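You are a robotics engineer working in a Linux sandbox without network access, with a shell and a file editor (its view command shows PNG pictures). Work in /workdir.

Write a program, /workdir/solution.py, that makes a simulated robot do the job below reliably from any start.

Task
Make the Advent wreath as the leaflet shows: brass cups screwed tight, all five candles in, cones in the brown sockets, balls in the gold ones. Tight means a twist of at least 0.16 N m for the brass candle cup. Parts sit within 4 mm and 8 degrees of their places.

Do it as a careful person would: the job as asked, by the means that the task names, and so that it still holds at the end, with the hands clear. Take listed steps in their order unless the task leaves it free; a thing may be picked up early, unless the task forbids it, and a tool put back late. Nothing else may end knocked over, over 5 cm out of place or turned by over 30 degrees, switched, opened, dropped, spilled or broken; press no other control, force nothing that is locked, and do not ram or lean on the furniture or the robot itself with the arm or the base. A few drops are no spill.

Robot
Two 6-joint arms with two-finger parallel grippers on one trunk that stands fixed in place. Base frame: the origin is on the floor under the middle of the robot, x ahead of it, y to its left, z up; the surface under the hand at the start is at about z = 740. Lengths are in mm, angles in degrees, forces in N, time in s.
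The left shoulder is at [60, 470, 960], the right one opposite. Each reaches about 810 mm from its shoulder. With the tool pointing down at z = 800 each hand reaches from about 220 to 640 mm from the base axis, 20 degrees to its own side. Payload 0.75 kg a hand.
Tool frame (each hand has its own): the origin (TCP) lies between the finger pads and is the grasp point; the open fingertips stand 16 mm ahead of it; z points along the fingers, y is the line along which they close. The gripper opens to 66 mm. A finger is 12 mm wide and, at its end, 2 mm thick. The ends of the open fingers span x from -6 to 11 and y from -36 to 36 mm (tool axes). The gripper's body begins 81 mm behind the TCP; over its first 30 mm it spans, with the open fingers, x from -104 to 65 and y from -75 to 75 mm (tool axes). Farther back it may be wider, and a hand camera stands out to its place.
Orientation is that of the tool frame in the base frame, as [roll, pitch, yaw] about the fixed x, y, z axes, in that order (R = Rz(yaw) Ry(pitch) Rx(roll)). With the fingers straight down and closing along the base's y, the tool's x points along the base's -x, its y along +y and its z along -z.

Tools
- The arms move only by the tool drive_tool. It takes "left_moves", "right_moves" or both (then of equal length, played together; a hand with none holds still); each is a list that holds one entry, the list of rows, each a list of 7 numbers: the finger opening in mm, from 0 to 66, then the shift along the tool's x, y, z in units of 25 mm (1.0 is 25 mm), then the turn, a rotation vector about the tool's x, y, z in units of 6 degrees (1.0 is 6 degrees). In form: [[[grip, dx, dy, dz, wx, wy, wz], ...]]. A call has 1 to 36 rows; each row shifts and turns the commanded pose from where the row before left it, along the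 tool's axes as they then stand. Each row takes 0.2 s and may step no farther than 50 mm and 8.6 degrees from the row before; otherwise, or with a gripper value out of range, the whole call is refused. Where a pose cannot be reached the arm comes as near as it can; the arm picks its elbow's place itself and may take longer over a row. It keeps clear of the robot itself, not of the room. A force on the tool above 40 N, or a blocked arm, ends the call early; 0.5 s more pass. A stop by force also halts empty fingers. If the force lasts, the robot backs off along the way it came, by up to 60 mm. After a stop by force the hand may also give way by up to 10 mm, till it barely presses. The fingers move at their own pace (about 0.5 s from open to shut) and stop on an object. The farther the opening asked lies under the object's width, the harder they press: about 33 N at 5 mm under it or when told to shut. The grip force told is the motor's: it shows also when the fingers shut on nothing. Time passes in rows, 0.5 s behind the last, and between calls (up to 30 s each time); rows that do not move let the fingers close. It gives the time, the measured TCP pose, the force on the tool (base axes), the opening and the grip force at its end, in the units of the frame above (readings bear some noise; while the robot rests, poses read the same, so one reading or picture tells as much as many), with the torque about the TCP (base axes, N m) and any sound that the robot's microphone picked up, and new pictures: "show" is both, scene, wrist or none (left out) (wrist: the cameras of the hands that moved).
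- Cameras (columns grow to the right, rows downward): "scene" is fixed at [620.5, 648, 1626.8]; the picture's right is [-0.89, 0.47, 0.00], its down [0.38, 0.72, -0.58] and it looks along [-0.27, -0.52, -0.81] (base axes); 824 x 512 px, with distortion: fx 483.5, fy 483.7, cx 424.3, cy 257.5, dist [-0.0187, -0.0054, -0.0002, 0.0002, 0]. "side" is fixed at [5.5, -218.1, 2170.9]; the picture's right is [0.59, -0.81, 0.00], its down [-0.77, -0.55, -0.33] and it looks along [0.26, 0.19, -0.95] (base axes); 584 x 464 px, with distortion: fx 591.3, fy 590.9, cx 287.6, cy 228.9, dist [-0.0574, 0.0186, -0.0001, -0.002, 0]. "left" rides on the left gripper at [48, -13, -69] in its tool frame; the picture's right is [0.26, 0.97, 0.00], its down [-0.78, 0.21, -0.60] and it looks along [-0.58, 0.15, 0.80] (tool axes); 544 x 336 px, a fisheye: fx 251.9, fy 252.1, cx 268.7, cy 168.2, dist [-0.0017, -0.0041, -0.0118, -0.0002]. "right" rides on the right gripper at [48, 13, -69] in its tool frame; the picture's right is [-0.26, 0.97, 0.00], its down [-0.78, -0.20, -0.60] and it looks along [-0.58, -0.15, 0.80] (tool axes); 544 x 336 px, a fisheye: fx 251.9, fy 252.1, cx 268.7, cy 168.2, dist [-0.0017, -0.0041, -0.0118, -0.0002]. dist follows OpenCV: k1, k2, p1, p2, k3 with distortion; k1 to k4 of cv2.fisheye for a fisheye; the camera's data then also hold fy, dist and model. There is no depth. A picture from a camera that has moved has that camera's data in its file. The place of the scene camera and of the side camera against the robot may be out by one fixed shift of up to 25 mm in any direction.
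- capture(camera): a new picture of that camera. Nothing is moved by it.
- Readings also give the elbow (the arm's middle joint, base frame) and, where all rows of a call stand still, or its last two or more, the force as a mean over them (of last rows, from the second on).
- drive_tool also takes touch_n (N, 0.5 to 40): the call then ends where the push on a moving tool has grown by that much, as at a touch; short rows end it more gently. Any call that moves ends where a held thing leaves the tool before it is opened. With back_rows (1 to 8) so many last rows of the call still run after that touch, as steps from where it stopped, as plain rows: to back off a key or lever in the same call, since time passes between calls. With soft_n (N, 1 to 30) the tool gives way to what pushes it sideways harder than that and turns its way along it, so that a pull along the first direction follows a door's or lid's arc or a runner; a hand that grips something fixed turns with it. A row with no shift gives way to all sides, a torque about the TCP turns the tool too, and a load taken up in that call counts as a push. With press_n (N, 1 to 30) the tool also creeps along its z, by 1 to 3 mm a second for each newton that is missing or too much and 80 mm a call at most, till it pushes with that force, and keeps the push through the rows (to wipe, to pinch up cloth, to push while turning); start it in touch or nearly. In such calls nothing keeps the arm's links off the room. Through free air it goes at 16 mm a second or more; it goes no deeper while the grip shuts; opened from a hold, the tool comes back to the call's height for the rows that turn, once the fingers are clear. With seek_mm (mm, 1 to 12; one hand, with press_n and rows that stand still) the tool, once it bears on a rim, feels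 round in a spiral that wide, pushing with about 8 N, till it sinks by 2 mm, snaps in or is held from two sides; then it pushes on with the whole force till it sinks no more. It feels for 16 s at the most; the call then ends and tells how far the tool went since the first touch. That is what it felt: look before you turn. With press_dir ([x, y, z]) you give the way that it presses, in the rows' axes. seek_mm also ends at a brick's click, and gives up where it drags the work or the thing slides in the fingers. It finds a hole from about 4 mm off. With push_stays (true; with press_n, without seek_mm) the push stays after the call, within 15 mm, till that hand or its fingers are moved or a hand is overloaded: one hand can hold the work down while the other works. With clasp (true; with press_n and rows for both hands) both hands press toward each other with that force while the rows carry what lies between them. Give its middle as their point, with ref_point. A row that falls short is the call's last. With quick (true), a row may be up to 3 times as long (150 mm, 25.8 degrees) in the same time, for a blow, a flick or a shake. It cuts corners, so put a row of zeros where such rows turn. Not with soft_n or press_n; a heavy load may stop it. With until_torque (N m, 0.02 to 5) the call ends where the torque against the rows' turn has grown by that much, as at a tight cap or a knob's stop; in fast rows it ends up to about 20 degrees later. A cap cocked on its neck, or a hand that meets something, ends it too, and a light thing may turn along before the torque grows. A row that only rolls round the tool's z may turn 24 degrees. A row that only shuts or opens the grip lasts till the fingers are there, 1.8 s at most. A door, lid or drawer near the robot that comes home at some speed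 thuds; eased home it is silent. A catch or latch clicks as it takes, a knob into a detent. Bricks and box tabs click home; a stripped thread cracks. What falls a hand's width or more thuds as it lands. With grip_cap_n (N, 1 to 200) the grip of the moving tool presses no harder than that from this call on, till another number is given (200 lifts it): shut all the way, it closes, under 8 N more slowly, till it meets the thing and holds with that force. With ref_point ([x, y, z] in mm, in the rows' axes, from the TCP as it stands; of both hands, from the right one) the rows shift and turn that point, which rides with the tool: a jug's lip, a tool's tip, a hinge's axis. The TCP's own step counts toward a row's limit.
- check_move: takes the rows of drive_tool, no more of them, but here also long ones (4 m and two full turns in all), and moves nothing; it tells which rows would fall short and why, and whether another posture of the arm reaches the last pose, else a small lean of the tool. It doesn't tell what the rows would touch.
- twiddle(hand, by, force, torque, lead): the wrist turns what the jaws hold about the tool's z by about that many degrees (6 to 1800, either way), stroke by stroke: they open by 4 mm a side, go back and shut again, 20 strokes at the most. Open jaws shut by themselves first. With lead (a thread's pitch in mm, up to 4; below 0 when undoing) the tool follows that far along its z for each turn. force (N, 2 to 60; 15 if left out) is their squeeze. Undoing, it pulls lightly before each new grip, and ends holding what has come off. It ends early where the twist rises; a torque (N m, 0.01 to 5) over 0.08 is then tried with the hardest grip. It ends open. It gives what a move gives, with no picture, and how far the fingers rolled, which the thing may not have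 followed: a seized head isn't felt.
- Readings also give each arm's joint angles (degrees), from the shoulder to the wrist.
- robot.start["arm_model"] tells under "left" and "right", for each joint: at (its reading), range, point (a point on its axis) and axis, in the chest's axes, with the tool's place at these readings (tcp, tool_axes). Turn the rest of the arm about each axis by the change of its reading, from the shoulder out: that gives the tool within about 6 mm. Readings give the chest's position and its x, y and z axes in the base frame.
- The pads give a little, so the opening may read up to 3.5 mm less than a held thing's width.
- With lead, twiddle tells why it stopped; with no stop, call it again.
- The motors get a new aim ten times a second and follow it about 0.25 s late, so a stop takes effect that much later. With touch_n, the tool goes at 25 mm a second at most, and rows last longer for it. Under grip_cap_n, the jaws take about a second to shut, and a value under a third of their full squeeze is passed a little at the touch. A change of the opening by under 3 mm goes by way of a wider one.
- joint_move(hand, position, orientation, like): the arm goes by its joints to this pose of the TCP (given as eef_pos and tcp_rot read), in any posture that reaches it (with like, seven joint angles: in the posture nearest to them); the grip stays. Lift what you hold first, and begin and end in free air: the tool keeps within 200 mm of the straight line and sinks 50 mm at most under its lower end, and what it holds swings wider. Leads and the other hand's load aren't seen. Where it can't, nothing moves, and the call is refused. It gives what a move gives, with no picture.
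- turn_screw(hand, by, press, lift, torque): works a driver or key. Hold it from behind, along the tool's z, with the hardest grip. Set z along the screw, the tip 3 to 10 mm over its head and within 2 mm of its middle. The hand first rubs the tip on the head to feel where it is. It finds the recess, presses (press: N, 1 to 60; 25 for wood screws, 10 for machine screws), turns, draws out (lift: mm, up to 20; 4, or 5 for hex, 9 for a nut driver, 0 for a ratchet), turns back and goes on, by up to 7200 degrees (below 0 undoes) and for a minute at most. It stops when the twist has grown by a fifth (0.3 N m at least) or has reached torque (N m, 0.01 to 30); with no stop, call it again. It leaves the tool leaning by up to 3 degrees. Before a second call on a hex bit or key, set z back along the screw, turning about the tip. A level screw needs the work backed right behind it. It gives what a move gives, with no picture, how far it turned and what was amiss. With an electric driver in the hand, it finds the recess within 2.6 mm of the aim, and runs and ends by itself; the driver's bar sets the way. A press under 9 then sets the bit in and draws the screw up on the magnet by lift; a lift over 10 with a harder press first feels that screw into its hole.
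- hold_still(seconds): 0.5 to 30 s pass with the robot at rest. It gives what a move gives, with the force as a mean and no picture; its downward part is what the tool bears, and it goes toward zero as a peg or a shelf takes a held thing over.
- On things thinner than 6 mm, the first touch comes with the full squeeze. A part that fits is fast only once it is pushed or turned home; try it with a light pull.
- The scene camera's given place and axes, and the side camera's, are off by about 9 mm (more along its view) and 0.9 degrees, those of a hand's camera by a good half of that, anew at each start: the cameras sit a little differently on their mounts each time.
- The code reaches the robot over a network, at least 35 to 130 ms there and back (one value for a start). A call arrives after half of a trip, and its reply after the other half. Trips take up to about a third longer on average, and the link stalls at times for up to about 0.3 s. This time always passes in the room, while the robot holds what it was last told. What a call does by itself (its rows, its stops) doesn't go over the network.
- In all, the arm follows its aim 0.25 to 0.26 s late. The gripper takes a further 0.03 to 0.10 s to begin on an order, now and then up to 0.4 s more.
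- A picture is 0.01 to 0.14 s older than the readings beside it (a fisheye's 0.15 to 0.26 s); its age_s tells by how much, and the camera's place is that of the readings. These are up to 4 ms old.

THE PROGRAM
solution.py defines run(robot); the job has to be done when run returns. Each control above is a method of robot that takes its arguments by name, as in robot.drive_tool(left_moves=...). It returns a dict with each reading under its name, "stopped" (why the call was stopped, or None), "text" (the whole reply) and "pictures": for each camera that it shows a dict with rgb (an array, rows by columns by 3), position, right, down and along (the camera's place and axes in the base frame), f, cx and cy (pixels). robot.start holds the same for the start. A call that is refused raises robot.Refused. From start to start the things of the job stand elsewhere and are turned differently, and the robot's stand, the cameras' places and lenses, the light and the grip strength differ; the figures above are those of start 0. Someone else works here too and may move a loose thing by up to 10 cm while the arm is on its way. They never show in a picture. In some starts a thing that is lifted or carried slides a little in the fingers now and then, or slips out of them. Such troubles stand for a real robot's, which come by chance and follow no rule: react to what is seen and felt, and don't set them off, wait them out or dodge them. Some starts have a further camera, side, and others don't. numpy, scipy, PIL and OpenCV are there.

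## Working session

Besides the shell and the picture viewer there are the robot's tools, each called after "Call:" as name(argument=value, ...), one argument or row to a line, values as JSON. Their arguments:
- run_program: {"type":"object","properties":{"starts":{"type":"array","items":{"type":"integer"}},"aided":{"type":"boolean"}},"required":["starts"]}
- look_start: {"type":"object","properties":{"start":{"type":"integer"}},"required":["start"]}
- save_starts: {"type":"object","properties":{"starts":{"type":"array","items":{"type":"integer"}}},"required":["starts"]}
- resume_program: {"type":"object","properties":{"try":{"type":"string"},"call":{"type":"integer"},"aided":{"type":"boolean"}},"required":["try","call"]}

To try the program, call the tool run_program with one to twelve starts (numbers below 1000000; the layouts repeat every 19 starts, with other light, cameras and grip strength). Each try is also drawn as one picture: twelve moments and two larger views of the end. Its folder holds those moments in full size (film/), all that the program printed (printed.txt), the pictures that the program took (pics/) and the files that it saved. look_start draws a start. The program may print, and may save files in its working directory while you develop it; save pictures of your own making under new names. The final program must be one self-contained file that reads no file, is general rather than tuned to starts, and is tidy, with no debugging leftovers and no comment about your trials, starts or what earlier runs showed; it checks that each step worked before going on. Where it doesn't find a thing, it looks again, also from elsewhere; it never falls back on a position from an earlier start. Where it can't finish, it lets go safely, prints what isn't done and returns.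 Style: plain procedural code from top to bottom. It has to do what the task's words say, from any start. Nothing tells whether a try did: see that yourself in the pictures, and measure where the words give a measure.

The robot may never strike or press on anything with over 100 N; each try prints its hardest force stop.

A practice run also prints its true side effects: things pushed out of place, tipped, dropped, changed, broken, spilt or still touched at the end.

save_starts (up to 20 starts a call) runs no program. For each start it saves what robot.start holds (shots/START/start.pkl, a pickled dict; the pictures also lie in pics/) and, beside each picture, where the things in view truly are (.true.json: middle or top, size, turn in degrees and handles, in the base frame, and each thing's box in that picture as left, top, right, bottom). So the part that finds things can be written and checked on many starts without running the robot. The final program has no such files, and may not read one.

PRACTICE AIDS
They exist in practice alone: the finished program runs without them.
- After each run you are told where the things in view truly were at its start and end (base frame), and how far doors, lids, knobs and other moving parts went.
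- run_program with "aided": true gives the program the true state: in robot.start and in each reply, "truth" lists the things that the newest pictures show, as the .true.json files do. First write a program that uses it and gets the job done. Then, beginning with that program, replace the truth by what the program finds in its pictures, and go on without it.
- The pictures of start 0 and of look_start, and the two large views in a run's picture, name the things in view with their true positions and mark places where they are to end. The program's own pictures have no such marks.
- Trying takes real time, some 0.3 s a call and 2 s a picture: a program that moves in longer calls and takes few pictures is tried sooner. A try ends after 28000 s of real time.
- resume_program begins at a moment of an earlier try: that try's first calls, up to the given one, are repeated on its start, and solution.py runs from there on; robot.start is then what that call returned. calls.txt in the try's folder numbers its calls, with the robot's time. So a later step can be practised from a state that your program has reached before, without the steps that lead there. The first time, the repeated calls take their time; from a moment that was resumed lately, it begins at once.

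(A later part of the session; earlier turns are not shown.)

Call:
run_program(
  starts=[141,142,143,144,145,146,147,148],
  aided=true,
)

```text
start 141: the program ran to its end; ended at 1580 s after 980 calls; force stops 0; side effects: cone pick on the floor; picture: runs/024_start141/film.png
truly, at the start (base frame, mm): fir wreath ring middle [377.0, -67.0, 759.0], turned -90.0 degrees; red candle middle [525.0, -271.0, 821.0], turned -90.0 degrees; pine cone pick middle [234.0, 389.0, 775.0], turned 148.0 degrees; gold ball pick middle [624.0, 426.0, 774.0], turned -113.0 degrees; red candle middle [525.0, -327.0, 821.0], turned -90.0 degrees; pine cone pick middle [458.0, 396.0, 775.0], turned -101.0 degrees; gold ball pick middle [534.0, 206.0, 773.0], turned -117.0 degrees; red candle middle [525.0, -383.0, 821.0], turned -90.0 degrees; pine cone pick middle [395.0, 421.0, 775.0], turned 50.0 degrees; gold ball pick middle [642.0, 154.0, 774.0], turned 179.0 degrees; red candle middle [525.0, -439.0, 821.0], turned -90.0 degrees; pine cone pick middle [384.0, 145.0, 775.0], turned 155.0 degrees; gold ball pick middle [688.0, 268.0, 774.0], turned -109.0 degrees; white pillar candle middle [251.0, -561.0, 790.0], turned 75.0 degrees; brass candle cup middle [426.0, -454.0, 758.0], turned 15.0 degrees; brass candle cup middle [326.0, -470.0, 758.0], turned -108.0 degrees
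truly, at the end (base frame, mm): fir wreath ring middle [374.0, -69.0, 759.0], turned -90.0 degrees; red candle middle [525.0, -271.0, 821.0], turned -90.0 degrees; pine cone pick middle [343.0, -187.0, 795.0], turned 172.0 degrees; gold ball pick middle [342.0, 49.0, 793.0], turned 128.0 degrees; red candle middle [525.0, -327.0, 821.0], turned -90.0 degrees; pine cone pick middle [681.0, 818.0, 20.0], turned 37.0 degrees; gold ball pick middle [258.0, -102.0, 794.0], turned 43.0 degrees; red candle middle [525.0, -383.0, 821.0], turned -90.0 degrees; pine cone pick middle [493.0, -100.0, 795.0], turned 67.0 degrees; gold ball pick middle [406.0, -187.0, 793.0], turned -179.0 degrees; red candle middle [525.0, -439.0, 821.0], turned -90.0 degrees; pine cone pick middle [407.0, 51.0, 795.0], turned 2.0 degrees; gold ball pick middle [492.0, -37.0, 793.0], turned -140.0 degrees; white pillar candle middle [251.0, -561.0, 790.0], turned 75.0 degrees; brass candle cup middle [426.0, -454.0, 758.0], turned 15.0 degrees; brass candle cup middle [326.0, -470.0, 758.0], turned -108.0 degrees
Trouble: no loose cone is within reach
Trouble: no loose cone is within reach
Trouble: no loose cone is within reach
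Trouble: no loose cone is within reach
Trouble: no loose cone is within reach
Trouble: no loose cone is within reach
Trouble: no loose cone is within reach
Trouble: the stem of the held ball does not show
Not done: brass cups screwed tight (4 missing)
Not done: pillar candle in the dish (1 missing)
Not done: cones in the brown sockets (1 missing)
Not done: red candles in the cups (4 missing)

start 142: the program ran to its end; ended at 1407 s after 929 calls; force stops 0; side effects: ball pick on the floor; picture: runs/024_start142/film.png
truly, at the start (base frame, mm): fir wreath ring middle [398.0, -10.0, 759.0], turned -91.0 degrees; red candle middle [459.0, -242.0, 821.0], turned -94.0 degrees; pine cone pick middle [494.0, 189.0, 775.0], turned -68.0 degrees; gold ball pick middle [278.0, 249.0, 774.0], turned 14.0 degrees; red candle middle [455.0, -298.0, 821.0], turned -94.0 degrees; pine cone pick middle [257.0, 398.0, 775.0], turned -135.0 degrees; gold ball pick middle [427.0, 213.0, 773.0], turned 60.0 degrees; red candle middle [451.0, -354.0, 821.0], turned -94.0 degrees; pine cone pick middle [338.0, 232.0, 775.0], turned 34.0 degrees; gold ball pick middle [462.0, 416.0, 774.0], turned -97.0 degrees; red candle middle [448.0, -410.0, 821.0], turned -94.0 degrees; pine cone pick middle [599.0, 395.0, 775.0], turned 31.0 degrees; gold ball pick middle [496.0, 303.0, 774.0], turned 116.0 degrees; white pillar candle middle [223.0, -459.0, 790.0], turned 106.0 degrees; brass candle cup middle [367.0, -366.0, 758.0], turned 120.0 degrees; brass candle cup middle [331.0, -510.0, 758.0], turned -84.0 degrees
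truly, at the end (base frame, mm): fir wreath ring middle [398.0, -10.0, 759.0], turned -91.0 degrees; red candle middle [459.0, -242.0, 821.0], turned -94.0 degrees; pine cone pick middle [514.0, -45.0, 795.0], turned -79.0 degrees; gold ball pick middle [281.0, -41.0, 793.0], turned -80.0 degrees; red candle middle [455.0, -298.0, 821.0], turned -94.0 degrees; pine cone pick middle [432.0, 106.0, 795.0], turned -71.0 degrees; gold ball pick middle [165.0, 1398.0, 20.0], turned 47.0 degrees; red candle middle [451.0, -354.0, 821.0], turned -94.0 degrees; pine cone pick middle [362.0, -126.0, 795.0], turned -124.0 degrees; gold ball pick middle [518.0, 17.0, 793.0], turned -74.0 degrees; red candle middle [448.0, -410.0, 821.0], turned -94.0 degrees; pine cone pick middle [283.0, 23.0, 795.0], turned 90.0 degrees; gold ball pick middle [428.0, -131.0, 794.0], turned -1.0 degrees; white pillar candle middle [223.0, -459.0, 790.0], turned 106.0 degrees; brass candle cup middle [367.0, -366.0, 758.0], turned 120.0 degrees; brass candle cup middle [331.0, -510.0, 758.0], turned -84.0 degrees
Trouble: the cone cannot be brought to a place
Trouble: no loose ball is within reach
Trouble: no loose ball is within reach
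Trouble: no loose ball is within reach
Trouble: no loose ball is within reach
Trouble: no loose ball is within reach
Trouble: no loose ball is within reach
Trouble: no loose ball is within reach
Not done: brass cups screwed tight (4 missing)
Not done: pillar candle in the dish (1 missing)
Not done: balls in the gold sockets (1 missing)
Not done: red candles in the cups (4 missing)

start 143: the program ran to its end; ended at 2085 s after 1277 calls; force stops 0; side effects: none; picture: runs/024_start143/film.png
truly, at the start (base frame, mm): fir wreath ring middle [355.0, -9.0, 759.0], turned -90.0 degrees; red candle middle [502.0, -232.0, 821.0], turned -79.0 degrees; pine cone pick middle [540.0, 200.0, 775.0], turned -126.0 degrees; gold ball pick middle [243.0, 270.0, 779.0], turned -85.0 degrees; red candle middle [513.0, -287.0, 821.0], turned -79.0 degrees; pine cone pick middle [321.0, 472.0, 775.0], turned -119.0 degrees; gold ball pick middle [272.0, 189.0, 773.0], turned 86.0 degrees; red candle middle [523.0, -342.0, 821.0], turned -79.0 degrees; pine cone pick middle [387.0, 396.0, 775.0], turned -20.0 degrees; gold ball pick middle [453.0, 204.0, 774.0], turned -12.0 degrees; red candle middle [533.0, -397.0, 821.0], turned -79.0 degrees; pine cone pick middle [530.0, 302.0, 775.0], turned -154.0 degrees; gold ball pick middle [513.0, 439.0, 774.0], turned -112.0 degrees; white pillar candle middle [206.0, -407.0, 790.0], turned -9.0 degrees; brass candle cup middle [242.0, -242.0, 758.0], turned -102.0 degrees; brass candle cup middle [308.0, -446.0, 758.0], turned 152.0 degrees
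truly, at the end (base frame, mm): fir wreath ring middle [354.0, -9.0, 759.0], turned -90.0 degrees; red candle middle [502.0, -232.0, 821.0], turned -79.0 degrees; pine cone pick middle [386.0, 108.0, 795.0], turned 146.0 degrees; gold ball pick middle [237.0, -41.0, 794.0], turned -79.0 degrees; red candle middle [513.0, -287.0, 821.0], turned -79.0 degrees; pine cone pick middle [470.0, -43.0, 795.0], turned 133.0 degrees; gold ball pick middle [386.0, -128.0, 794.0], turned 19.0 degrees; red candle middle [523.0, -342.0, 821.0], turned -79.0 degrees; pine cone pick middle [322.0, -127.0, 795.0], turned -177.0 degrees; gold ball pick middle [587.0, 349.0, 754.0], turned 161.0 degrees; red candle middle [533.0, -397.0, 821.0], turned -79.0 degrees; pine cone pick middle [534.0, 78.0, 756.0], turned -33.0 degrees; gold ball pick middle [472.0, 21.0, 793.0], turned 160.0 degrees; white pillar candle middle [206.0, -407.0, 790.0], turned -9.0 degrees; brass candle cup middle [242.0, -242.0, 758.0], turned -102.0 degrees; brass candle cup middle [308.0, -446.0, 758.0], turned 152.0 degrees
Trouble: no loose cone is within reach
Trouble: no loose cone is within reach
Trouble: no loose cone is within reach
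Trouble: no loose cone is within reach
Trouble: no loose cone is within reach
Trouble: no loose cone is within reach
Trouble: no loose cone is within reach
Trouble: the stem of the held ball does not show
Trouble: the stem of the held ball does not show
Trouble: the stem of the held ball does not show
Trouble: the stem of the held ball does not show
Trouble: the stem of the held ball does not show
Trouble: the stem of the held ball does not show
Trouble: no loose ball is within reach
Not done: brass cups screwed tight (4 missing)
Not done: pillar candle in the dish (1 missing)
Not done: cones in the brown sockets (1 missing)
Not done: balls in the gold sockets (1 missing)
Not done: red candles in the cups (4 missing)

start 144: the program ran to its end; ended at 1001 s after 715 calls; force stops 0; side effects: none; picture: runs/024_start144/film.png
truly, at the start (base frame, mm): fir wreath ring middle [364.0, -113.0, 759.0], turned -88.0 degrees; red candle middle [472.0, -328.0, 821.0], turned -89.0 degrees; pine cone pick middle [200.0, 88.0, 775.0], turned -107.0 degrees; gold ball pick middle [352.0, 100.0, 774.0], turned -136.0 degrees; red candle middle [473.0, -384.0, 821.0], turned -89.0 degrees; pine cone pick middle [340.0, 371.0, 775.0], turned 152.0 degrees; gold ball pick middle [578.0, 292.0, 773.0], turned -11.0 degrees; red candle middle [474.0, -440.0, 821.0], turned -89.0 degrees; pine cone pick middle [372.0, 300.0, 775.0], turned 102.0 degrees; gold ball pick middle [502.0, 325.0, 774.0], turned -88.0 degrees; red candle middle [476.0, -496.0, 821.0], turned -89.0 degrees; pine cone pick middle [451.0, 261.0, 781.0], turned -89.0 degrees; gold ball pick middle [553.0, 174.0, 774.0], turned -24.0 degrees; white pillar candle middle [371.0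, -494.0, 790.0], turned -132.0 degrees; brass candle cup middle [592.0, -481.0, 758.0], turned 70.0 degrees; brass candle cup middle [291.0, -359.0, 758.0], turned -87.0 degrees
truly, at the end (base frame, mm): fir wreath ring middle [363.0, -113.0, 759.0], turned -88.0 degrees; red candle middle [472.0, -328.0, 821.0], turned -89.0 degrees; pine cone pick middle [338.0, -230.0, 795.0], turned -176.0 degrees; gold ball pick middle [402.0, -229.0, 794.0], turned -119.0 degrees; red candle middle [473.0, -384.0, 821.0], turned -89.0 degrees; pine cone pick middle [390.0, 5.0, 795.0], turned 88.0 degrees; gold ball pick middle [247.0, -149.0, 793.0], turned -79.0 degrees; red candle middle [474.0, -440.0, 821.0], turned -89.0 degrees; pine cone pick middle [243.0, -87.0, 795.0], turned -70.0 degrees; gold ball pick middle [329.0, 4.0, 794.0], turned -85.0 degrees; red candle middle [476.0, -496.0, 821.0], turned -89.0 degrees; pine cone pick middle [484.0, -140.0, 795.0], turned -161.0 degrees; gold ball pick middle [481.0, -77.0, 794.0], turned 165.0 degrees; white pillar candle middle [371.0, -494.0, 790.0], turned -132.0 degrees; brass candle cup middle [592.0, -481.0, 758.0], turned 70.0 degrees; brass candle cup middle [291.0, -359.0, 758.0], turned -87.0 degrees
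Trouble: the cone cannot be brought to a place
Trouble: a cone is not where it was thought to be
Not done: brass cups screwed tight (4 missing)
Not done: pillar candle in the dish (1 missing)
Not done: red candles in the cups (4 missing)

start 145: the program ran to its end; ended at 1952 s after 1218 calls; force stops 0; side effects: ball pick on the floor; cone pick on the floor; picture: runs/024_start145/film.png
truly, at the start (base frame, mm): fir wreath ring middle [435.0, -65.0, 759.0], turned -88.0 degrees; red candle middle [525.0, -320.0, 821.0], turned -85.0 degrees; pine cone pick middle [590.0, 358.0, 775.0], turned -74.0 degrees; gold ball pick middle [270.0, 138.0, 774.0], turned 172.0 degrees; red candle middle [530.0, -376.0, 821.0], turned -85.0 degrees; pine cone pick middle [381.0, 426.0, 775.0], turned 40.0 degrees; gold ball pick middle [530.0, 144.0, 773.0], turned 170.0 degrees; red candle middle [534.0, -432.0, 821.0], turned -85.0 degrees; pine cone pick middle [649.0, 250.0, 775.0], turned 12.0 degrees; gold ball pick middle [301.0, 421.0, 774.0], turned -14.0 degrees; red candle middle [539.0, -488.0, 821.0], turned -85.0 degrees; pine cone pick middle [653.0, 327.0, 775.0], turned -136.0 degrees; gold ball pick middle [353.0, 161.0, 774.0], turned -138.0 degrees; white pillar candle middle [302.0, -492.0, 790.0], turned 26.0 degrees; brass candle cup middle [428.0, -455.0, 758.0], turned -61.0 degrees; brass candle cup middle [395.0, -282.0, 758.0], turned -84.0 degrees
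truly, at the end (base frame, mm): fir wreath ring middle [434.0, -66.0, 759.0], turned -88.0 degrees; red candle middle [525.0, -320.0, 821.0], turned -85.0 degrees; pine cone pick middle [460.0, 51.0, 795.0], turned -77.0 degrees; gold ball pick middle [469.0, -182.0, 793.0], turned 108.0 degrees; red candle middle [530.0, -376.0, 821.0], turned -85.0 degrees; pine cone pick middle [500.0, -85.0, 756.0], turned 168.0 degrees; gold ball pick middle [411.0, 2162.0, 20.0], turned 120.0 degrees; red candle middle [534.0, -432.0, 821.0], turned -85.0 degrees; pine cone pick middle [553.0, -95.0, 795.0], turned -15.0 degrees; gold ball pick middle [316.0, -100.0, 794.0], turned 6.0 degrees; red candle middle [539.0, -488.0, 821.0], turned -85.0 degrees; pine cone pick middle [-646.0, 1925.0, 16.0], turned -126.0 degrees; gold ball pick middle [551.0, -31.0, 793.0], turned -148.0 degrees; white pillar candle middle [302.0, -492.0, 790.0], turned 26.0 degrees; brass candle cup middle [428.0, -455.0, 758.0], turned -61.0 degrees; brass candle cup middle [395.0, -282.0, 758.0], turned -84.0 degrees
Trouble: the cone does not sit right
Trouble: no loose cone is within reach
Trouble: no loose cone is within reach
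Trouble: no loose cone is within reach
Trouble: no loose cone is within reach
Trouble: no loose cone is within reach
Trouble: no loose cone is within reach
Trouble: no loose ball is within reach
Trouble: no loose ball is within reach
Trouble: no loose ball is within reach
Trouble: no loose ball is within reach
Trouble: no loose ball is within reach
Trouble: no loose ball is within reach
Trouble: no loose ball is within reach
Not done: brass cups screwed tight (4 missing)
Not done: pillar candle in the dish (1 missing)
Not done: cones in the brown sockets (2 missing)
Not done: balls in the gold sockets (1 missing)
Not done: red candles in the cups (4 missing)

start 146: the program ran to its end; ended at 1390 s after 883 calls; force stops 0; side effects: cone pick on the floor; picture: runs/024_start146/film.png
truly, at the start (base frame, mm): fir wreath ring middle [386.0, -63.0, 759.0], turned -92.0 degrees; red candle middle [526.0, -273.0, 821.0], turned -81.0 degrees; pine cone pick middle [288.0, 158.0, 775.0], turned -29.0 degrees; gold ball pick middle [386.0, 418.0, 774.0], turned 90.0 degrees; red candle middle [535.0, -329.0, 821.0], turned -81.0 degrees; pine cone pick middle [575.0, 423.0, 775.0], turned -137.0 degrees; gold ball pick middle [571.0, 264.0, 773.0], turned 87.0 degrees; red candle middle [543.0, -384.0, 821.0], turned -81.0 degrees; pine cone pick middle [579.0, 197.0, 775.0], turned -130.0 degrees; gold ball pick middle [467.0, 427.0, 774.0], turned -29.0 degrees; red candle middle [551.0, -439.0, 821.0], turned -81.0 degrees; pine cone pick middle [449.0, 148.0, 775.0], turned -10.0 degrees; gold ball pick middle [348.0, 149.0, 774.0], turned 93.0 degrees; white pillar candle middle [332.0, -401.0, 790.0], turned 76.0 degrees; brass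 candle cup middle [309.0, -589.0, 758.0], turned -29.0 degrees; brass candle cup middle [412.0, -393.0, 758.0], turned 88.0 degrees
truly, at the end (base frame, mm): fir wreath ring middle [386.0, -63.0, 759.0], turned -92.0 degrees; red candle middle [526.0, -273.0, 821.0], turned -81.0 degrees; pine cone pick middle [502.0, -99.0, 795.0], turned -15.0 degrees; gold ball pick middle [267.0, -92.0, 793.0], turned -91.0 degrees; red candle middle [535.0, -329.0, 821.0], turned -81.0 degrees; pine cone pick middle [424.0, 54.0, 795.0], turned -166.0 degrees; gold ball pick middle [505.0, -36.0, 793.0], turned 47.0 degrees; red candle middle [543.0, -384.0, 821.0], turned -81.0 degrees; pine cone pick middle [-286.0, 799.0, 16.0], turned -88.0 degrees; gold ball pick middle [359.0, 57.0, 793.0], turned 72.0 degrees; red candle middle [551.0, -439.0, 821.0], turned -81.0 degrees; pine cone pick middle [352.0, -180.0, 795.0], turned 46.0 degrees; gold ball pick middle [413.0, -182.0, 793.0], turned 108.0 degrees; white pillar candle middle [332.0, -401.0, 790.0], turned 76.0 degrees; brass candle cup middle [309.0, -589.0, 758.0], turned -29.0 degrees; brass candle cup middle [412.0, -393.0, 758.0], turned 88.0 degrees
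Trouble: no loose cone is within reach
Trouble: no loose cone is within reach
Trouble: no loose cone is within reach
Trouble: no loose cone is within reach
Trouble: no loose cone is within reach
Trouble: no loose cone is within reach
Trouble: no loose cone is within reach
Not done: brass cups screwed tight (4 missing)
Not done: pillar candle in the dish (1 missing)
Not done: cones in the brown sockets (1 missing)
Not done: red candles in the cups (4 missing)

start 147: the program ran to its end; ended at 2099 s after 1248 calls; force stops 0; side effects: ball pick on the floor; picture: runs/024_start147/film.png
truly, at the start (base frame, mm): fir wreath ring middle [415.0, -55.0, 759.0], turned -90.0 degrees; red candle middle [503.0, -293.0, 821.0], turned -90.0 degrees; pine cone pick middle [395.0, 379.0, 775.0], turned -6.0 degrees; gold ball pick middle [287.0, 239.0, 779.0], turned -76.0 degrees; red candle middle [503.0, -349.0, 821.0], turned -90.0 degrees; pine cone pick middle [431.0, 163.0, 775.0], turned 34.0 degrees; gold ball pick middle [568.0, 265.0, 773.0], turned 166.0 degrees; red candle middle [503.0, -405.0, 821.0], turned -90.0 degrees; pine cone pick middle [592.0, 343.0, 775.0], turned 16.0 degrees; gold ball pick middle [491.0, 162.0, 774.0], turned 86.0 degrees; red candle middle [503.0, -461.0, 821.0], turned -90.0 degrees; pine cone pick middle [277.0, 157.0, 775.0], turned -146.0 degrees; gold ball pick middle [297.0, 359.0, 774.0], turned 62.0 degrees; white pillar candle middle [417.0, -403.0, 790.0], turned -48.0 degrees; brass candle cup middle [319.0, -545.0, 758.0], turned 81.0 degrees; brass candle cup middle [430.0, -266.0, 758.0], turned -24.0 degrees
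truly, at the end (base frame, mm): fir wreath ring middle [410.0, -58.0, 759.0], turned -90.0 degrees; red candle middle [503.0, -293.0, 821.0], turned -90.0 degrees; pine cone pick middle [379.0, -175.0, 795.0], turned -167.0 degrees; gold ball pick middle [293.0, -87.0, 794.0], turned -172.0 degrees; red candle middle [503.0, -349.0, 821.0], turned -90.0 degrees; pine cone pick middle [526.0, -90.0, 795.0], turned -35.0 degrees; gold ball pick middle [862.0, 703.0, 14.0], turned 150.0 degrees; red candle middle [503.0, -405.0, 821.0], turned -90.0 degrees; pine cone pick middle [441.0, 58.0, 795.0], turned -21.0 degrees; gold ball pick middle [443.0, -177.0, 793.0], turned 20.0 degrees; red candle middle [503.0, -461.0, 821.0], turned -90.0 degrees; pine cone pick middle [505.0, -678.0, 760.0], turned -142.0 degrees; gold ball pick middle [529.0, -28.0, 794.0], turned -79.0 degrees; white pillar candle middle [417.0, -403.0, 790.0], turned -48.0 degrees; brass candle cup middle [319.0, -545.0, 758.0], turned 81.0 degrees; brass candle cup middle [430.0, -266.0, 758.0], turned -24.0 degrees
Trouble: no loose cone is within reach
Trouble: no loose cone is within reach
Trouble: no loose cone is within reach
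Trouble: no loose cone is within reach
Trouble: no loose cone is within reach
Trouble: no loose cone is within reach
Trouble: no loose cone is within reach
Trouble: no loose ball is within reach
Trouble: no loose ball is within reach
Trouble: no loose ball is within reach
Trouble: no loose ball is within reach
Trouble: no loose ball is within reach
Trouble: no loose ball is within reach
Trouble: no loose ball is within reach
Not done: brass cups screwed tight (4 missing)
Not done: pillar candle in the dish (1 missing)
Not done: cones in the brown sockets (1 missing)
Not done: balls in the gold sockets (1 missing)
Not done: red candles in the cups (4 missing)

start 148: the program ran to its end; ended at 1483 s after 954 calls; force stops 0; side effects: none; picture: runs/024_start148/film.png
truly, at the start (base frame, mm): fir wreath ring middle [375.0, -46.0, 759.0], turned -93.0 degrees; red candle middle [517.0, -302.0, 821.0], turned -90.0 degrees; pine cone pick middle [255.0, 403.0, 775.0], turned -84.0 degrees; gold ball pick middle [596.0, 193.0, 774.0], turned 98.0 degrees; red candle middle [518.0, -358.0, 821.0], turned -90.0 degrees; pine cone pick middle [529.0, 360.0, 775.0], turned 164.0 degrees; gold ball pick middle [501.0, 435.0, 773.0], turned 97.0 degrees; red candle middle [518.0, -414.0, 821.0], turned -90.0 degrees; pine cone pick middle [284.0, 175.0, 775.0], turned 45.0 degrees; gold ball pick middle [488.0, 164.0, 774.0], turned 31.0 degrees; red candle middle [518.0, -470.0, 821.0], turned -90.0 degrees; pine cone pick middle [378.0, 157.0, 775.0], turned -23.0 degrees; gold ball pick middle [537.0, 274.0, 774.0], turned -122.0 degrees; white pillar candle middle [347.0, -395.0, 790.0], turned -172.0 degrees; brass candle cup middle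 [397.0, -263.0, 758.0], turned -101.0 degrees; brass candle cup middle [617.0, -392.0, 758.0], turned 15.0 degrees
truly, at the end (base frame, mm): fir wreath ring middle [373.0, -45.0, 759.0], turned -92.0 degrees; red candle middle [517.0, -302.0, 821.0], turned -90.0 degrees; pine cone pick middle [335.0, -162.0, 795.0], turned -165.0 degrees; gold ball pick middle [494.0, -18.0, 794.0], turned 87.0 degrees; red candle middle [518.0, -358.0, 821.0], turned -90.0 degrees; pine cone pick middle [412.0, 73.0, 795.0], turned -72.0 degrees; gold ball pick middle [256.0, -74.0, 793.0], turned 63.0 degrees; red candle middle [518.0, -414.0, 821.0], turned -90.0 degrees; pine cone pick middle [472.0, -616.0, 756.0], turned 75.0 degrees; gold ball pick middle [402.0, -164.0, 793.0], turned -25.0 degrees; red candle middle [518.0, -470.0, 821.0], turned -90.0 degrees; pine cone pick middle [490.0, -82.0, 795.0], turned 59.0 degrees; gold ball pick middle [345.0, 75.0, 794.0], turned -123.0 degrees; white pillar candle middle [347.0, -395.0, 790.0], turned -172.0 degrees; brass candle cup middle [397.0, -263.0, 758.0], turned -101.0 degrees; brass candle cup middle [617.0, -392.0, 758.0], turned 15.0 degrees
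Trouble: no loose cone is within reach
Trouble: no loose cone is within reach
Trouble: no loose cone is within reach
Trouble: no loose cone is within reach
Trouble: no loose cone is within reach
Trouble: no loose cone is within reach
Trouble: no loose cone is within reach
Not done: brass cups screwed tight (4 missing)
Not done: pillar candle in the dish (1 missing)
Not done: cones in the brown sockets (1 missing)
Not done: red candles in the cups (4 missing)
```

```bash
cd /workdir/dev; for s in 141 142 145 146; do echo == $s; ./lg2 024_start$s 0 3000 "TOPP|TRUE|set down|TROUB|pick .*0\.[0-9]+\] None" 150 | awk '/no loose/{if(n++>0)next} {print}' | cut -c1-140; done
```

```text
== 141
c116 TOPPLED cone [500. 500. 740.] [0.71 -0.01 0.71]
c128 TOPPLED ball [360. 520. 740.] [0.3 0.64 0.71]
c142 TOPPLED cone [600. 560. 740.] [-0.53 0.47 0.71]
c186 TRUE {'name': 'gold ball pick', 'centre': [344.0, 500.0, 760.0], yaw: -11.0, 'tilt': 97, 
c186 TRUE {'name': 'pine cone pick', 'centre': [681.0, 818.0, 20.0], yaw: 37.0, 'tilt': 111, 
c186 TRUE {'name': 'pine cone pick', 'centre': [538.0, 364.0, 756.0], yaw: -159.0, 'tilt': 86, 
c284 pick left cone [545.94 333.64 768.75] [-0.07 0.93 -0.36] None -110
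c323 pick left cone [557.9 332.34 750.93] [-0.34 0.94 0.05] None 40
c356 TROUBLE no loose cone is within reach
c784 pick left ball [330.6 476.33 740.42] [0.55 0.76 0.34] None 40
c787 pick left ball [575.06 173.26 770.01] [-0.67 0.66 0.34] None 50
c790 pick left ball [564.87 167.7 768.54] [-0.49 0.8 0.34] None 40
c808 TROUBLE the stem of the held ball does not show
c811 set down [394.89 420. 742.58] [0.94 0. 0.34]
c864 pick left ball [426.66 425.89 739.35] [0.88 -0.32 0.35] None 40
c900 pick left ball [337.11 470.33 763.27] [0.41 0.9 -0.15] None 60
== 142
c116 TOPPLED cone [580. 440. 740.] [0.55 0.44 0.71]
c128 TOPPLED ball [380. 500. 740.] [0.69 -0.17 0.71]
c141 TOPPLED cone [560. 560. 740.] [0.1 0.7 0.71]
c185 TRUE {'name': 'pine cone pick', 'centre': [481.0, 578.0, 756.0], yaw: 52.0, 'tilt': 86, 
c185 TRUE {'name': 'gold ball pick', 'centre': [165.0, 1398.0, 20.0], yaw: 47.0, 'tilt': 97, 
c185 TRUE {'name': 'pine cone pick', 'centre': [642.0, 492.0, 760.0], yaw: -170.0, 'tilt': 111, 
c185 pick left cone [494.72 546.96 751.36] [-0.35 0.93 0.07] None 50
c289 pick left cone [664.9 512.22 771.6 ] [-0.73 -0.58 -0.35] None -110
c292 pick left cone [671.31 516.32 754.45] [-0.76 -0.65 0.06] None 50
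c295 pick left cone [669.28 513.88 773.37] [-0.73 -0.58 -0.37] None -110
c298 pick left cone [671.14 517.41 756.2 ] [-0.75 -0.66 0.06] None 50
c309 TROUBLE the cone cannot be brought to a place
c312 set down [538.1 460. 753.24] [1. 0. 0.07]
c366 pick left cone [549.43 461.84 768.92] [0.94 -0.07 -0.34] None 110
c375 set down [380. 458.1 753.24] [0. 1. 0.07]
c386 pick left cone [380. 458.1 753.24] [0. 1. 0.07] None 40
c558 TROUBLE no loose ball is within reach
== 145
c115 TOPPLED cone [460. 500. 740.] [-0.08 0.7 0.71]
c129 TOPPLED ball [360. 540. 740.] [0.18 0.68 0.71]
c142 TOPPLED cone [560. 560. 740.] [-0.06 0.7 0.71]
c187 TRUE {'name': 'pine cone pick', 'centre': [458.0, 485.0, 760.0], yaw: 7.0, 'tilt': 111, 
c187 TRUE {'name': 'gold ball pick', 'centre': [411.0, 2162.0, 20.0], yaw: 120.0, 'tilt': 97, 
c187 TRUE {'name': 'pine cone pick', 'centre': [-646.0, 1925.0, 16.0], yaw: -126.0, 'tilt': 86, 
c294 pick left cone [468.03 451.56 770.63] [-0.13 0.92 -0.37] None -110
c303 set down [499.05 403.72 753.24] [0.5 0.86 0.07]
c378 TROUBLE the cone does not sit right
c426 pick left cone [499.97 403.04 752.04] [0.52 0.85 0.07] None 40
c458 TROUBLE no loose cone is within reach
== 146
c118 TOPPLED cone [580. 540. 740.] [-0.51 0.49 0.71]
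c129 TOPPLED ball [420. 540. 740.] [0.54 0.46 0.71]
c141 TOPPLED cone [580. 420. 740.] [-0.5 -0.5 0.71]
c185 TRUE {'name': 'pine cone pick', 'centre': [501.0, 419.0, 760.0], yaw: -180.0, 'tilt': 111, 
c185 TRUE {'name': 'gold ball pick', 'centre': [389.0, 514.0, 754.0], yaw: 141.0, 'tilt': 70, 
c185 TRUE {'name': 'pine cone pick', 'centre': [-286.0, 799.0, 16.0], yaw: -88.0, 'tilt': 86, 
c185 TRUE {'name': 'gold ball pick', 'centre': [383.0, 392.0, 754.0], yaw: 136.0, 'tilt': 70, 
c254 pick left cone [492.13 447.04 772.2 ] [0.36 -0.85 -0.38] None 90
c263 set down [523.72 520.95 753.24] [0.86 -0.5 0.07]
c304 pick left cone [523.72 520.95 753.24] [0.86 -0.5 0.07] None 60
c339 TROUBLE no loose cone is within reach
c733 pick left ball [365.39 494.12 741.67] [0.74 0.58 0.34] None 40
c799 pick left ball [390.35 432.51 741.35] [0.17 -0.92 0.34] None 50
c802 pick left ball [355.77 402.37 737.98] [0.88 -0.32 0.35] None 40
```

```bash
cd /workdir/dev; for s in 143 147 148; do echo == $s; ./lg2 024_start$s 0 3000 "TRUE|set down|TROUB|pick .*0\.[0-9]+\] None" 150 | awk '/no loose/{if(n++>0)next} {print}' | cut -c1-130; done; ./lg2 024_start145 303 380 "pick|locate|held|try|placed|TROUB|place " 210
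```

```text
== 143
c184 TRUE {'name': 'pine cone pick', 'centre': [351.0, 567.0, 760.0], yaw: -103.0, 'tilt': 111, 
c184 TRUE {'name': 'gold ball pick', 'centre': [596.0, 518.0, 769.0], yaw: 126.0, 'tilt': 180, 
c184 TRUE {'name': 'pine cone pick', 'centre': [534.0, 78.0, 756.0], yaw: -33.0, 'tilt': 86, 
c247 pick left cone [327.95 567.9 771.02] [0.93 -0.13 -0.35] None 60
c276 TROUBLE no loose cone is within reach
c508 pick left cone [530.75 41.95 753.16] [0.24 0.97 0.06] None 60
c712 pick left ball [643.51 536.37 737.82] [-0.82 -0.46 0.34] None 50
c715 pick left ball [559.17 513.65 740.08] [0.94 -0.01 0.34] None 60
c732 TROUBLE the stem of the held ball does not show
c735 set down [540.94 377.45 742.58] [0.81 0.47 0.34]
c790 pick left ball [617.53 414.48 739.91] [-0.93 -0.16 0.34] None 50
c809 TROUBLE the stem of the held ball does not show
c812 set down [534.89 400. 742.58] [0.94 0. 0.34]
c867 pick left ball [622.38 415.9 739.32] [-0.94 -0.11 0.34] None 50
c887 TROUBLE the stem of the held ball does not show
c890 set down [557.45 360.94 742.58] [0.47 0.81 0.34]
c946 pick left ball [615.53 403.03 740.12] [-0.93 -0.19 0.32] None 60
c949 pick left ball [527.58 393.61 738.7 ] [0.94 0. 0.35] None 60
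c966 TROUBLE the stem of the held ball does not show
c969 set down [580. 354.89 742.58] [0. 0.94 0.34]
c1024 pick left ball [629.47 395.8 740.01] [-0.94 -0.07 0.33] None 50
c1028 pick left ball [541.12 393.05 738.21] [0.94 -0.01 0.34] None 60
c1046 TROUBLE the stem of the held ball does not show
c1049 set down [580. 354.89 742.58] [0. 0.94 0.34]
c1105 pick left ball [632.16 400.62 739.43] [-0.94 -0.04 0.33] None -75
c1108 pick left ball [633.23 411.09 738.44] [-0.91 -0.25 0.34] None 50
c1125 TROUBLE the stem of the held ball does not show
c1128 set down [625.11 400. 742.58] [-0.94 0. 0.34]
== 147
c190 TRUE {'name': 'gold ball pick', 'centre': [862.0, 703.0, 14.0], yaw: 150.0, 'tilt': 70, 
c190 TRUE {'name': 'pine cone pick', 'centre': [360.0, 423.0, 760.0], yaw: 22.0, 'tilt': 111, 
c190 TRUE {'name': 'pine cone pick', 'centre': [505.0, -678.0, 760.0], yaw: -142.0, 'tilt': 111, 
c296 TROUBLE no loose cone is within reach
c390 pick left cone [391.46 412.12 772.39] [-0.9 0.22 -0.37] None -110
c393 pick left cone [394.76 415.22 753.33] [-0.98 0.19 0.07] None -90
c402 set down [563.72 339.05 753.24] [0.86 0.5 0.07]
c412 pick left cone [563.72 339.05 753.24] [0.86 0.5 0.07] None 75
c422 set down [298.1 500. 753.24] [1. 0. 0.07]
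c469 pick left cone [298.1 500. 753.24] [1. 0. 0.07] None 40
== 148
c188 TRUE {'name': 'pine cone pick', 'centre': [225.0, 378.0, 760.0], yaw: 41.0, 'tilt': 111, 
c188 TRUE {'name': 'gold ball pick', 'centre': [403.0, 558.0, 751.0], yaw: 35.0, 'tilt': 62, 
c188 TRUE {'name': 'pine cone pick', 'centre': [294.0, 400.0, 760.0], yaw: -51.0, 'tilt': 111, 
c188 TRUE {'name': 'pine cone pick', 'centre': [472.0, -616.0, 756.0], yaw: 75.0, 'tilt': 86, 
c224 pick left cone [255.75 366.82 770.08] [-0.88 0.29 -0.37] None -140
c233 set down [433.96 420.39 771.1 ] [-0.81 0.47 -0.36]
c242 pick left cone [433.96 420.39 771.1 ] [-0.81 0.47 -0.36] None 60
c276 pick left cone [326.01 404.96 766.78] [-0.91 -0.22 -0.36] None -110
c279 pick left cone [328.39 408.24 751.12] [-0.96 -0.27 0.05] None -110
c282 pick left cone [324.33 404.6 769.75] [-0.91 -0.21 -0.37] None -110
c285 pick left cone [328.51 407.71 750.99] [-0.96 -0.26 0.06] None -110
c294 set down [376.28 460.95 753.24] [-0.86 -0.5 0.07]
c304 pick left cone [376.28 460.95 753.24] [-0.86 -0.5 0.07] None -90
c307 pick left cone [368.72 450.75 770.92] [-0.79 -0.49 -0.36] None -110
c310 pick left cone [369.43 453.58 752.52] [-0.82 -0.56 0.06] None -110
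c313 pick left cone [367.83 450.14 770.75] [-0.78 -0.49 -0.38] None -110
c322 set down [600. 458.1 753.24] [0. 1. 0.07]
c332 pick left cone [600. 458.1 753.24] [0. 1. 0.07] None 40
c335 pick left cone [601.49 467.83 770.17] [0.01 0.93 -0.38] None 75
c346 set down [303.72 419.05 753.24] [0.86 0.5 0.07]
c356 pick left cone [303.72 419.05 753.24] [0.86 0.5 0.07] None 40
c388 TROUBLE no loose cone is within reach
c780 pick left ball [399.97 585.96 737.48] [0.18 -0.91 0.37] None 40
c306 #73 left held cone [n178 s0.94 p[495.4 405.9 803.4]] [-162, 173, 165, -144, 178, 126, 178, -62] SLID [-39.85 2.85 8.82] [-37.83 0.56 -7.31] [0.92 -0. 0.38] 31.80
c315 pick right cone [316.95 -41.62 760. ] [0. 0. 1.] 6 20
c318 #74 right locate cone [n83 s0.92 p[318.7 -38.5 760.8]] [316.95 -41.62 760. ] [0.01 -0. 1. ]
c322 #75 right locate cone [n125 s0.91 p[318.6 -39. 760.9]] [318.65 -38.53 760.83] [0.03 -0.02 1. ]
c328 #76 right held cone [n133 s0.90 p[317.7 -37.5 804.8]] [133] [12.4 1.53 43.41] [11.81 1.71 44.06] [-0.29 -0.04 -0.96] 31.90
c328 place right cone 9
c331 #77 right held cone [n97 s0.66 p[407.1 -187.4 804. ]] [97, 99, 94] [11.81 1.71 44.06] [11.81 1.71 44.06] [-0.29 -0.04 -0.96] 31.90
c335 #78 right held cone [n114 s0.78 p[407.4 -187.9 783.8]] [114, 110, 137] [11.81 1.71 44.06] [11.81 1.71 44.06] [-0.29 -0.04 -0.96] 31.60
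c339 try cone [1.66 1.39 0.13]
c343 #79 right held cone [n133 s0.93 p[258.5 -220.5 773.5]] [133, 138] [11.81 1.71 44.06] [12.95 0.49 43.24] [-0.32 -0.02 -0.95] 31.20
c346 #80 right held cone [n127 s0.89 p[407.7 -189.9 803.6]] [127, 128, 149] [12.95 0.49 43.24] [12.95 0.49 43.24] [-0.32 -0.02 -0.95] 31.20
c350 #81 right held cone [n110 s0.77 p[407.3 -188.5 784.6]] [110, 111, 136] [12.95 0.49 43.24] [12.95 0.49 43.24] [-0.32 -0.02 -0.95] 31.20
c352 try cone [-0.2 1.98 0.41]
c356 #82 right held cone [n147 s0.91 p[260.4 -223.3 774.4]] [147, 156] [12.95 0.49 43.24] [14.29 0.24 42.24] [-0.35 -0.01 -0.94] 31.20
c359 #83 right held cone [n108 s0.67 p[406.7 -184.6 803.9]] [108, 105, 95] [14.29 0.24 42.24] [14.29 0.24 42.24] [-0.35 -0.01 -0.94] 31.20
c363 #84 right held cone [n125 s0.78 p[405.9 -187.4 784.3]] [125, 125, 129] [14.29 0.24 42.24] [14.29 0.24 42.24] [-0.35 -0.01 -0.94] 31.20
c373 try cone [-2.17 2.91 -17.27]
c378 #85 placed cone [n8 s0.09 p[407.1 -188.2 759.9]] [-0.41 -0.14 -0.11] 0.01 []
c378 TROUBLE the cone does not sit right
```

```bash
cd /workdir/dev; ./lg2 024_start145 328 378 "ring|lower|try|miss|landmarks" 150; python3 dv.py 024_start145 3 1.2 77 78 80 81 84 85
```

```text
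c328 landmarks 2.01 3.51
c331 #77 right ring [n155 s0.87 p[436.1 -69.5 740.5]] [0.03 -0.07 1.68]
c335 #78 right ring [n153 s0.82 p[436.1 -69.8 740.5]] [0.01 -0.03 1.7 ]
c335 miss [0.32 -0.92 -3.32]
c336 miss [0.67 -0.75 -1.23]
c337 miss [0.55 -0.09 -1.03]
c338 lower [0. 0.37 0.62] [-1.1 -0.9 5.8]
c339 lower [1.95 1.68 0.13] [-2.4 -1.7 7.8]
c339 try cone [1.66 1.39 0.13]
c343 landmarks 3.36 3.03
c346 #80 right ring [n199 s0.96 p[436.2 -69.2 740.4]] [-0.1 -0.03 1.62]
c350 #81 right ring [n213 s0.96 p[436.1 -69.6 740.2]] [-0.12 -0.02 1.61]
c350 miss [-0.25 -0.23 -4.14]
c351 miss [-0.1 0.58 1.09]
c352 lower [0.55 2.47 0.41] [-3.3 -1.6 9. ]
c352 try cone [-0.2 1.98 0.41]
c356 landmarks 2.24 2.42
c359 #83 right ring [n153 s0.83 p[436.1 -69.3 740.7]] [0.08 -0.15 1.81]
c363 #84 right ring [n144 s0.82 p[436.2 -69.7 740.7]] [0.09 -0.14 1.8 ]
c363 miss [1.34 -2.22 -3.85]
c364 miss [-0.88 -0.95 -1.65]
c365 miss [0.95 -1.14 -0.17]
c366 miss [1.29 -0.43 -0.46]
c368 lower [-0.98 0.08 -0.33] [-2.2 -1.9 4.4]
c369 lower [-1.53 0.08 -5.01] [-1.4 -1.7 2.3]
c370 lower [-2.69 0.65 -9.81] [-2. -1. 2.4]
c371 lower [-2.13 2.99 -13.4 ] [-3. 1.3 2.3]
c372 lower [-1.97 3.98 -16.98] [-2.5 0.4 3.6]
c373 lower [-1.22 3.94 -17.27] [-3.3 -0.5 7.1]
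c373 try cone [-2.17 2.91 -17.27]
c378 #85 right ring [n182 s0.88 p[435.1 -69.2 739.9]] [0.07 0.04 1.91]
```

View /workdir/v/m1.png

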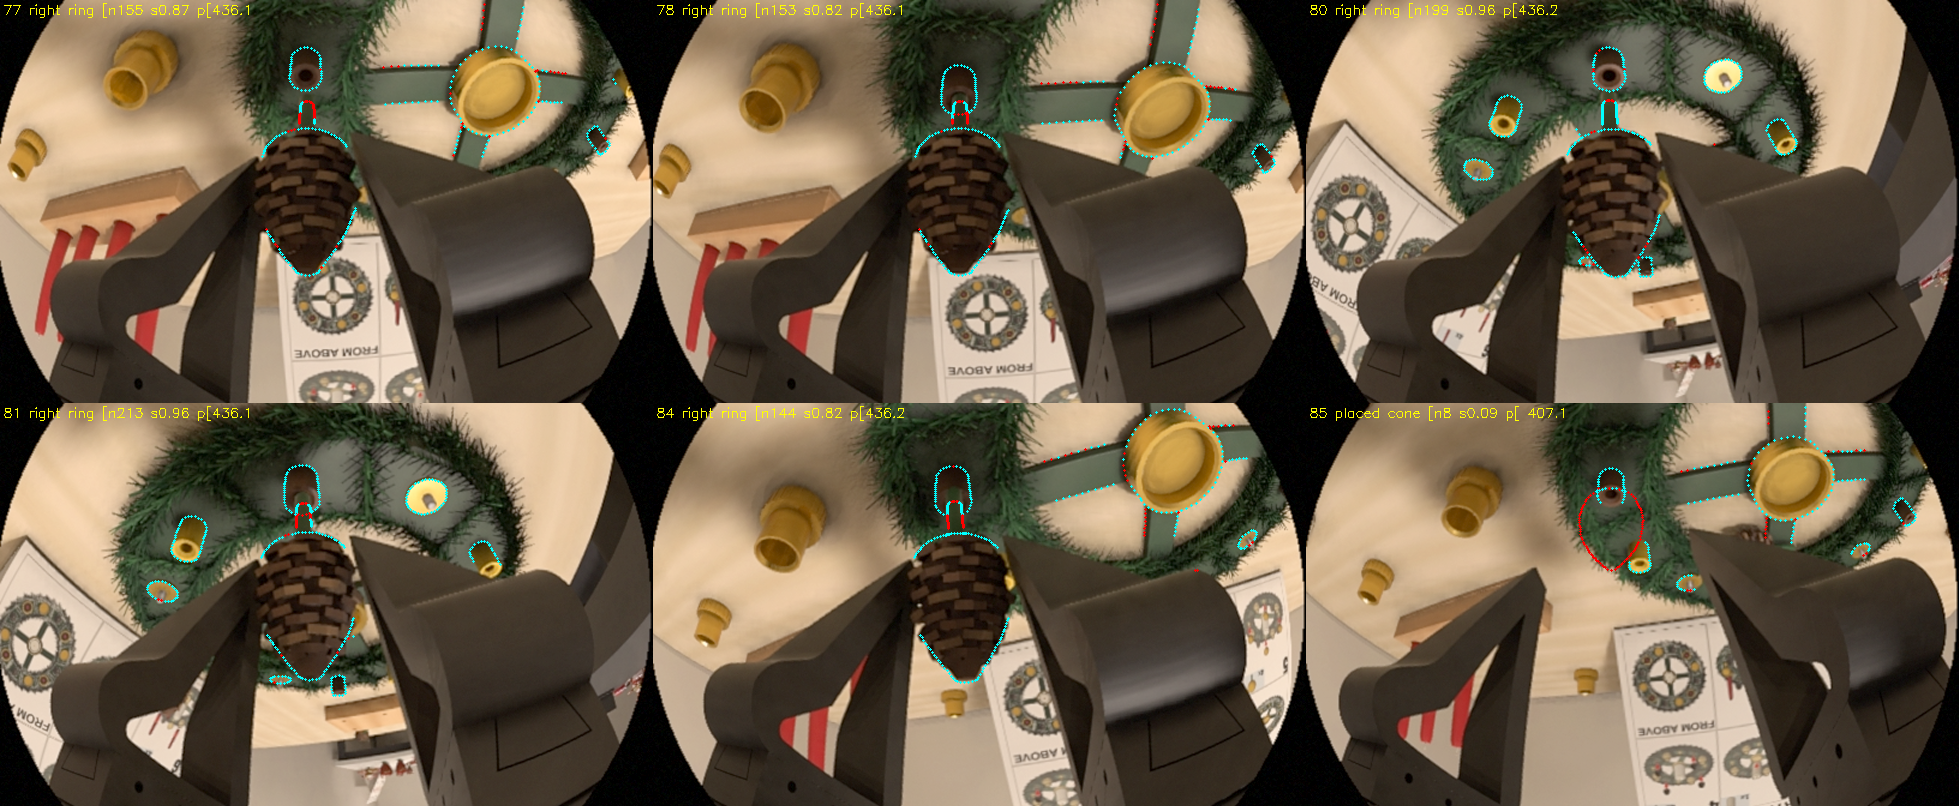

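```bash
cd /workdir/dev; cat > st1.py <<'E'
import glob,re,numpy as np,sys
rows=[]
num=lambda s:np.array(s.replace('[','').replace(']','').split(),float)
for d in sorted(glob.glob('/workdir/runs/0*')):
    run=d.split('/')[-1]
    if int(run[:3])<int(sys.argv[1]): continue
    try: L=open(d+'/debug.txt').read().split('\n')
    except: continue
    low=[];tr=None;n=0
    for l in L:
        if ' place ' in l: n=0; hand=l.split()[3]
        m=re.search(r'lower (\[.*?\]) (\[.*?\])',l)
        if m: low.append(np.r_[num(m[1]),num(m[2])])
        m=re.match(r'c(\d+) t\d+\s+try (\w+) (\[.*?\])',l)
        if m: n+=1; tr=(run,int(m[1]),m[2],hand,n,num(m[3]),np.array(low)); low=[]
        if 'set down' in l or ' pick ' in l: low=[]
        m=re.search(r'placed (\w+) \[n(\d+) s([\d.]+)',l)
        if m and tr and tr[2]==m[1]: rows.append((*tr,float(m[3]))); tr=None
import pickle; pickle.dump(rows,open('/tmp/ins.pkl','wb'))
for kind in ('cone','ball','candle','cup','pillar'):
    R=[r for r in rows if r[2]==kind]; ok=[r for r in R if r[-1]>0.4]
    h=np.array([np.hypot(*r[5][:2]) for r in ok]); z=np.array([r[5][2] for r in ok])
    print(kind,len(R),'tries',np.bincount([r[4] for r in R])[1:],'miss pct',np.percentile(h,[50,90,97,99,100]).round(1),'z',np.percentile(z,[0,1,10,50,90,99,100]).round(1))
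    for r in R:
        if r[-1]<=0.4 or (kind in('cone','ball') and np.hypot(*r[5][:2])>3): print('  ',r[0],r[1],r[3],r[4],r[5],r[-1])
E
python3 st1.py 15
```

```text
cone 243 tries [236   1   4   1   1] miss pct [1.3 2.3 2.8 3.3 4.4] z [-20.1 -19.4 -18.6 -17.9 -17.1 -16.2 -14.8]
   016_start0 601 left 1 [  1.74  -3.07 -18.42] 0.9
   016_start2 1064 right 1 [  2.41   1.8  -18.23] 0.86
   016_start2 1132 right 1 [  1.52   4.17 -18.28] 0.84
   016_start6 597 left 1 [  1.56  -3.81 -18.25] 0.78
   023_start135 937 left 1 [  0.31  -1.3  -19.11] 0.08
   024_start145 373 right 3 [ -2.17   2.91 -17.27] 0.09
ball 218 tries [209   8   0   1] miss pct [1.2 2.1 2.7 3.5 3.7] z [-21.  -20.3 -19.6 -19.  -18.4 -15.2 -13.7]
   016_start0 740 left 1 [  2.79  -2.24 -17.37] 0.86
   016_start4 813 left 1 [  2.73  -2.51 -19.18] 0.86
   016_start5 950 left 2 [  1.39   1.36 -21.3 ] 0.02
   016_start6 738 left 1 [  2.47  -2.56 -18.56] 0.84
   016_start6 845 left 1 [  0.63  -3.01 -19.57] 0.75
   018_start7 798 right 1 [  1.12   1.4  -23.39] 0.05
candle 280 tries [269   7   0   1   0   0   0   0   0   1   1   0   1] miss pct [1.3 2.4 3.1 3.9 5.8] z [-24.6 -23.9 -23.  -20.6 -18.7 -16.  -13.6]
cup 173 tries [147  16   4   1   3   1   0   0   0   0   0   1] miss pct [0.6 1.2 1.6 3.1 4.9] z [-6.5 -6.3 -5.6 -5.  -4.2 -3.9 -3.8]
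   016_start7 627 right 4 [ 3.02  3.3  -5.19] 0.05
pillar 58 tries [58] miss pct [0.7 1.3 1.4 1.7 1.9] z [-12.7 -12.7 -12.5 -12.2 -10.8  -8.9  -8.6]
```

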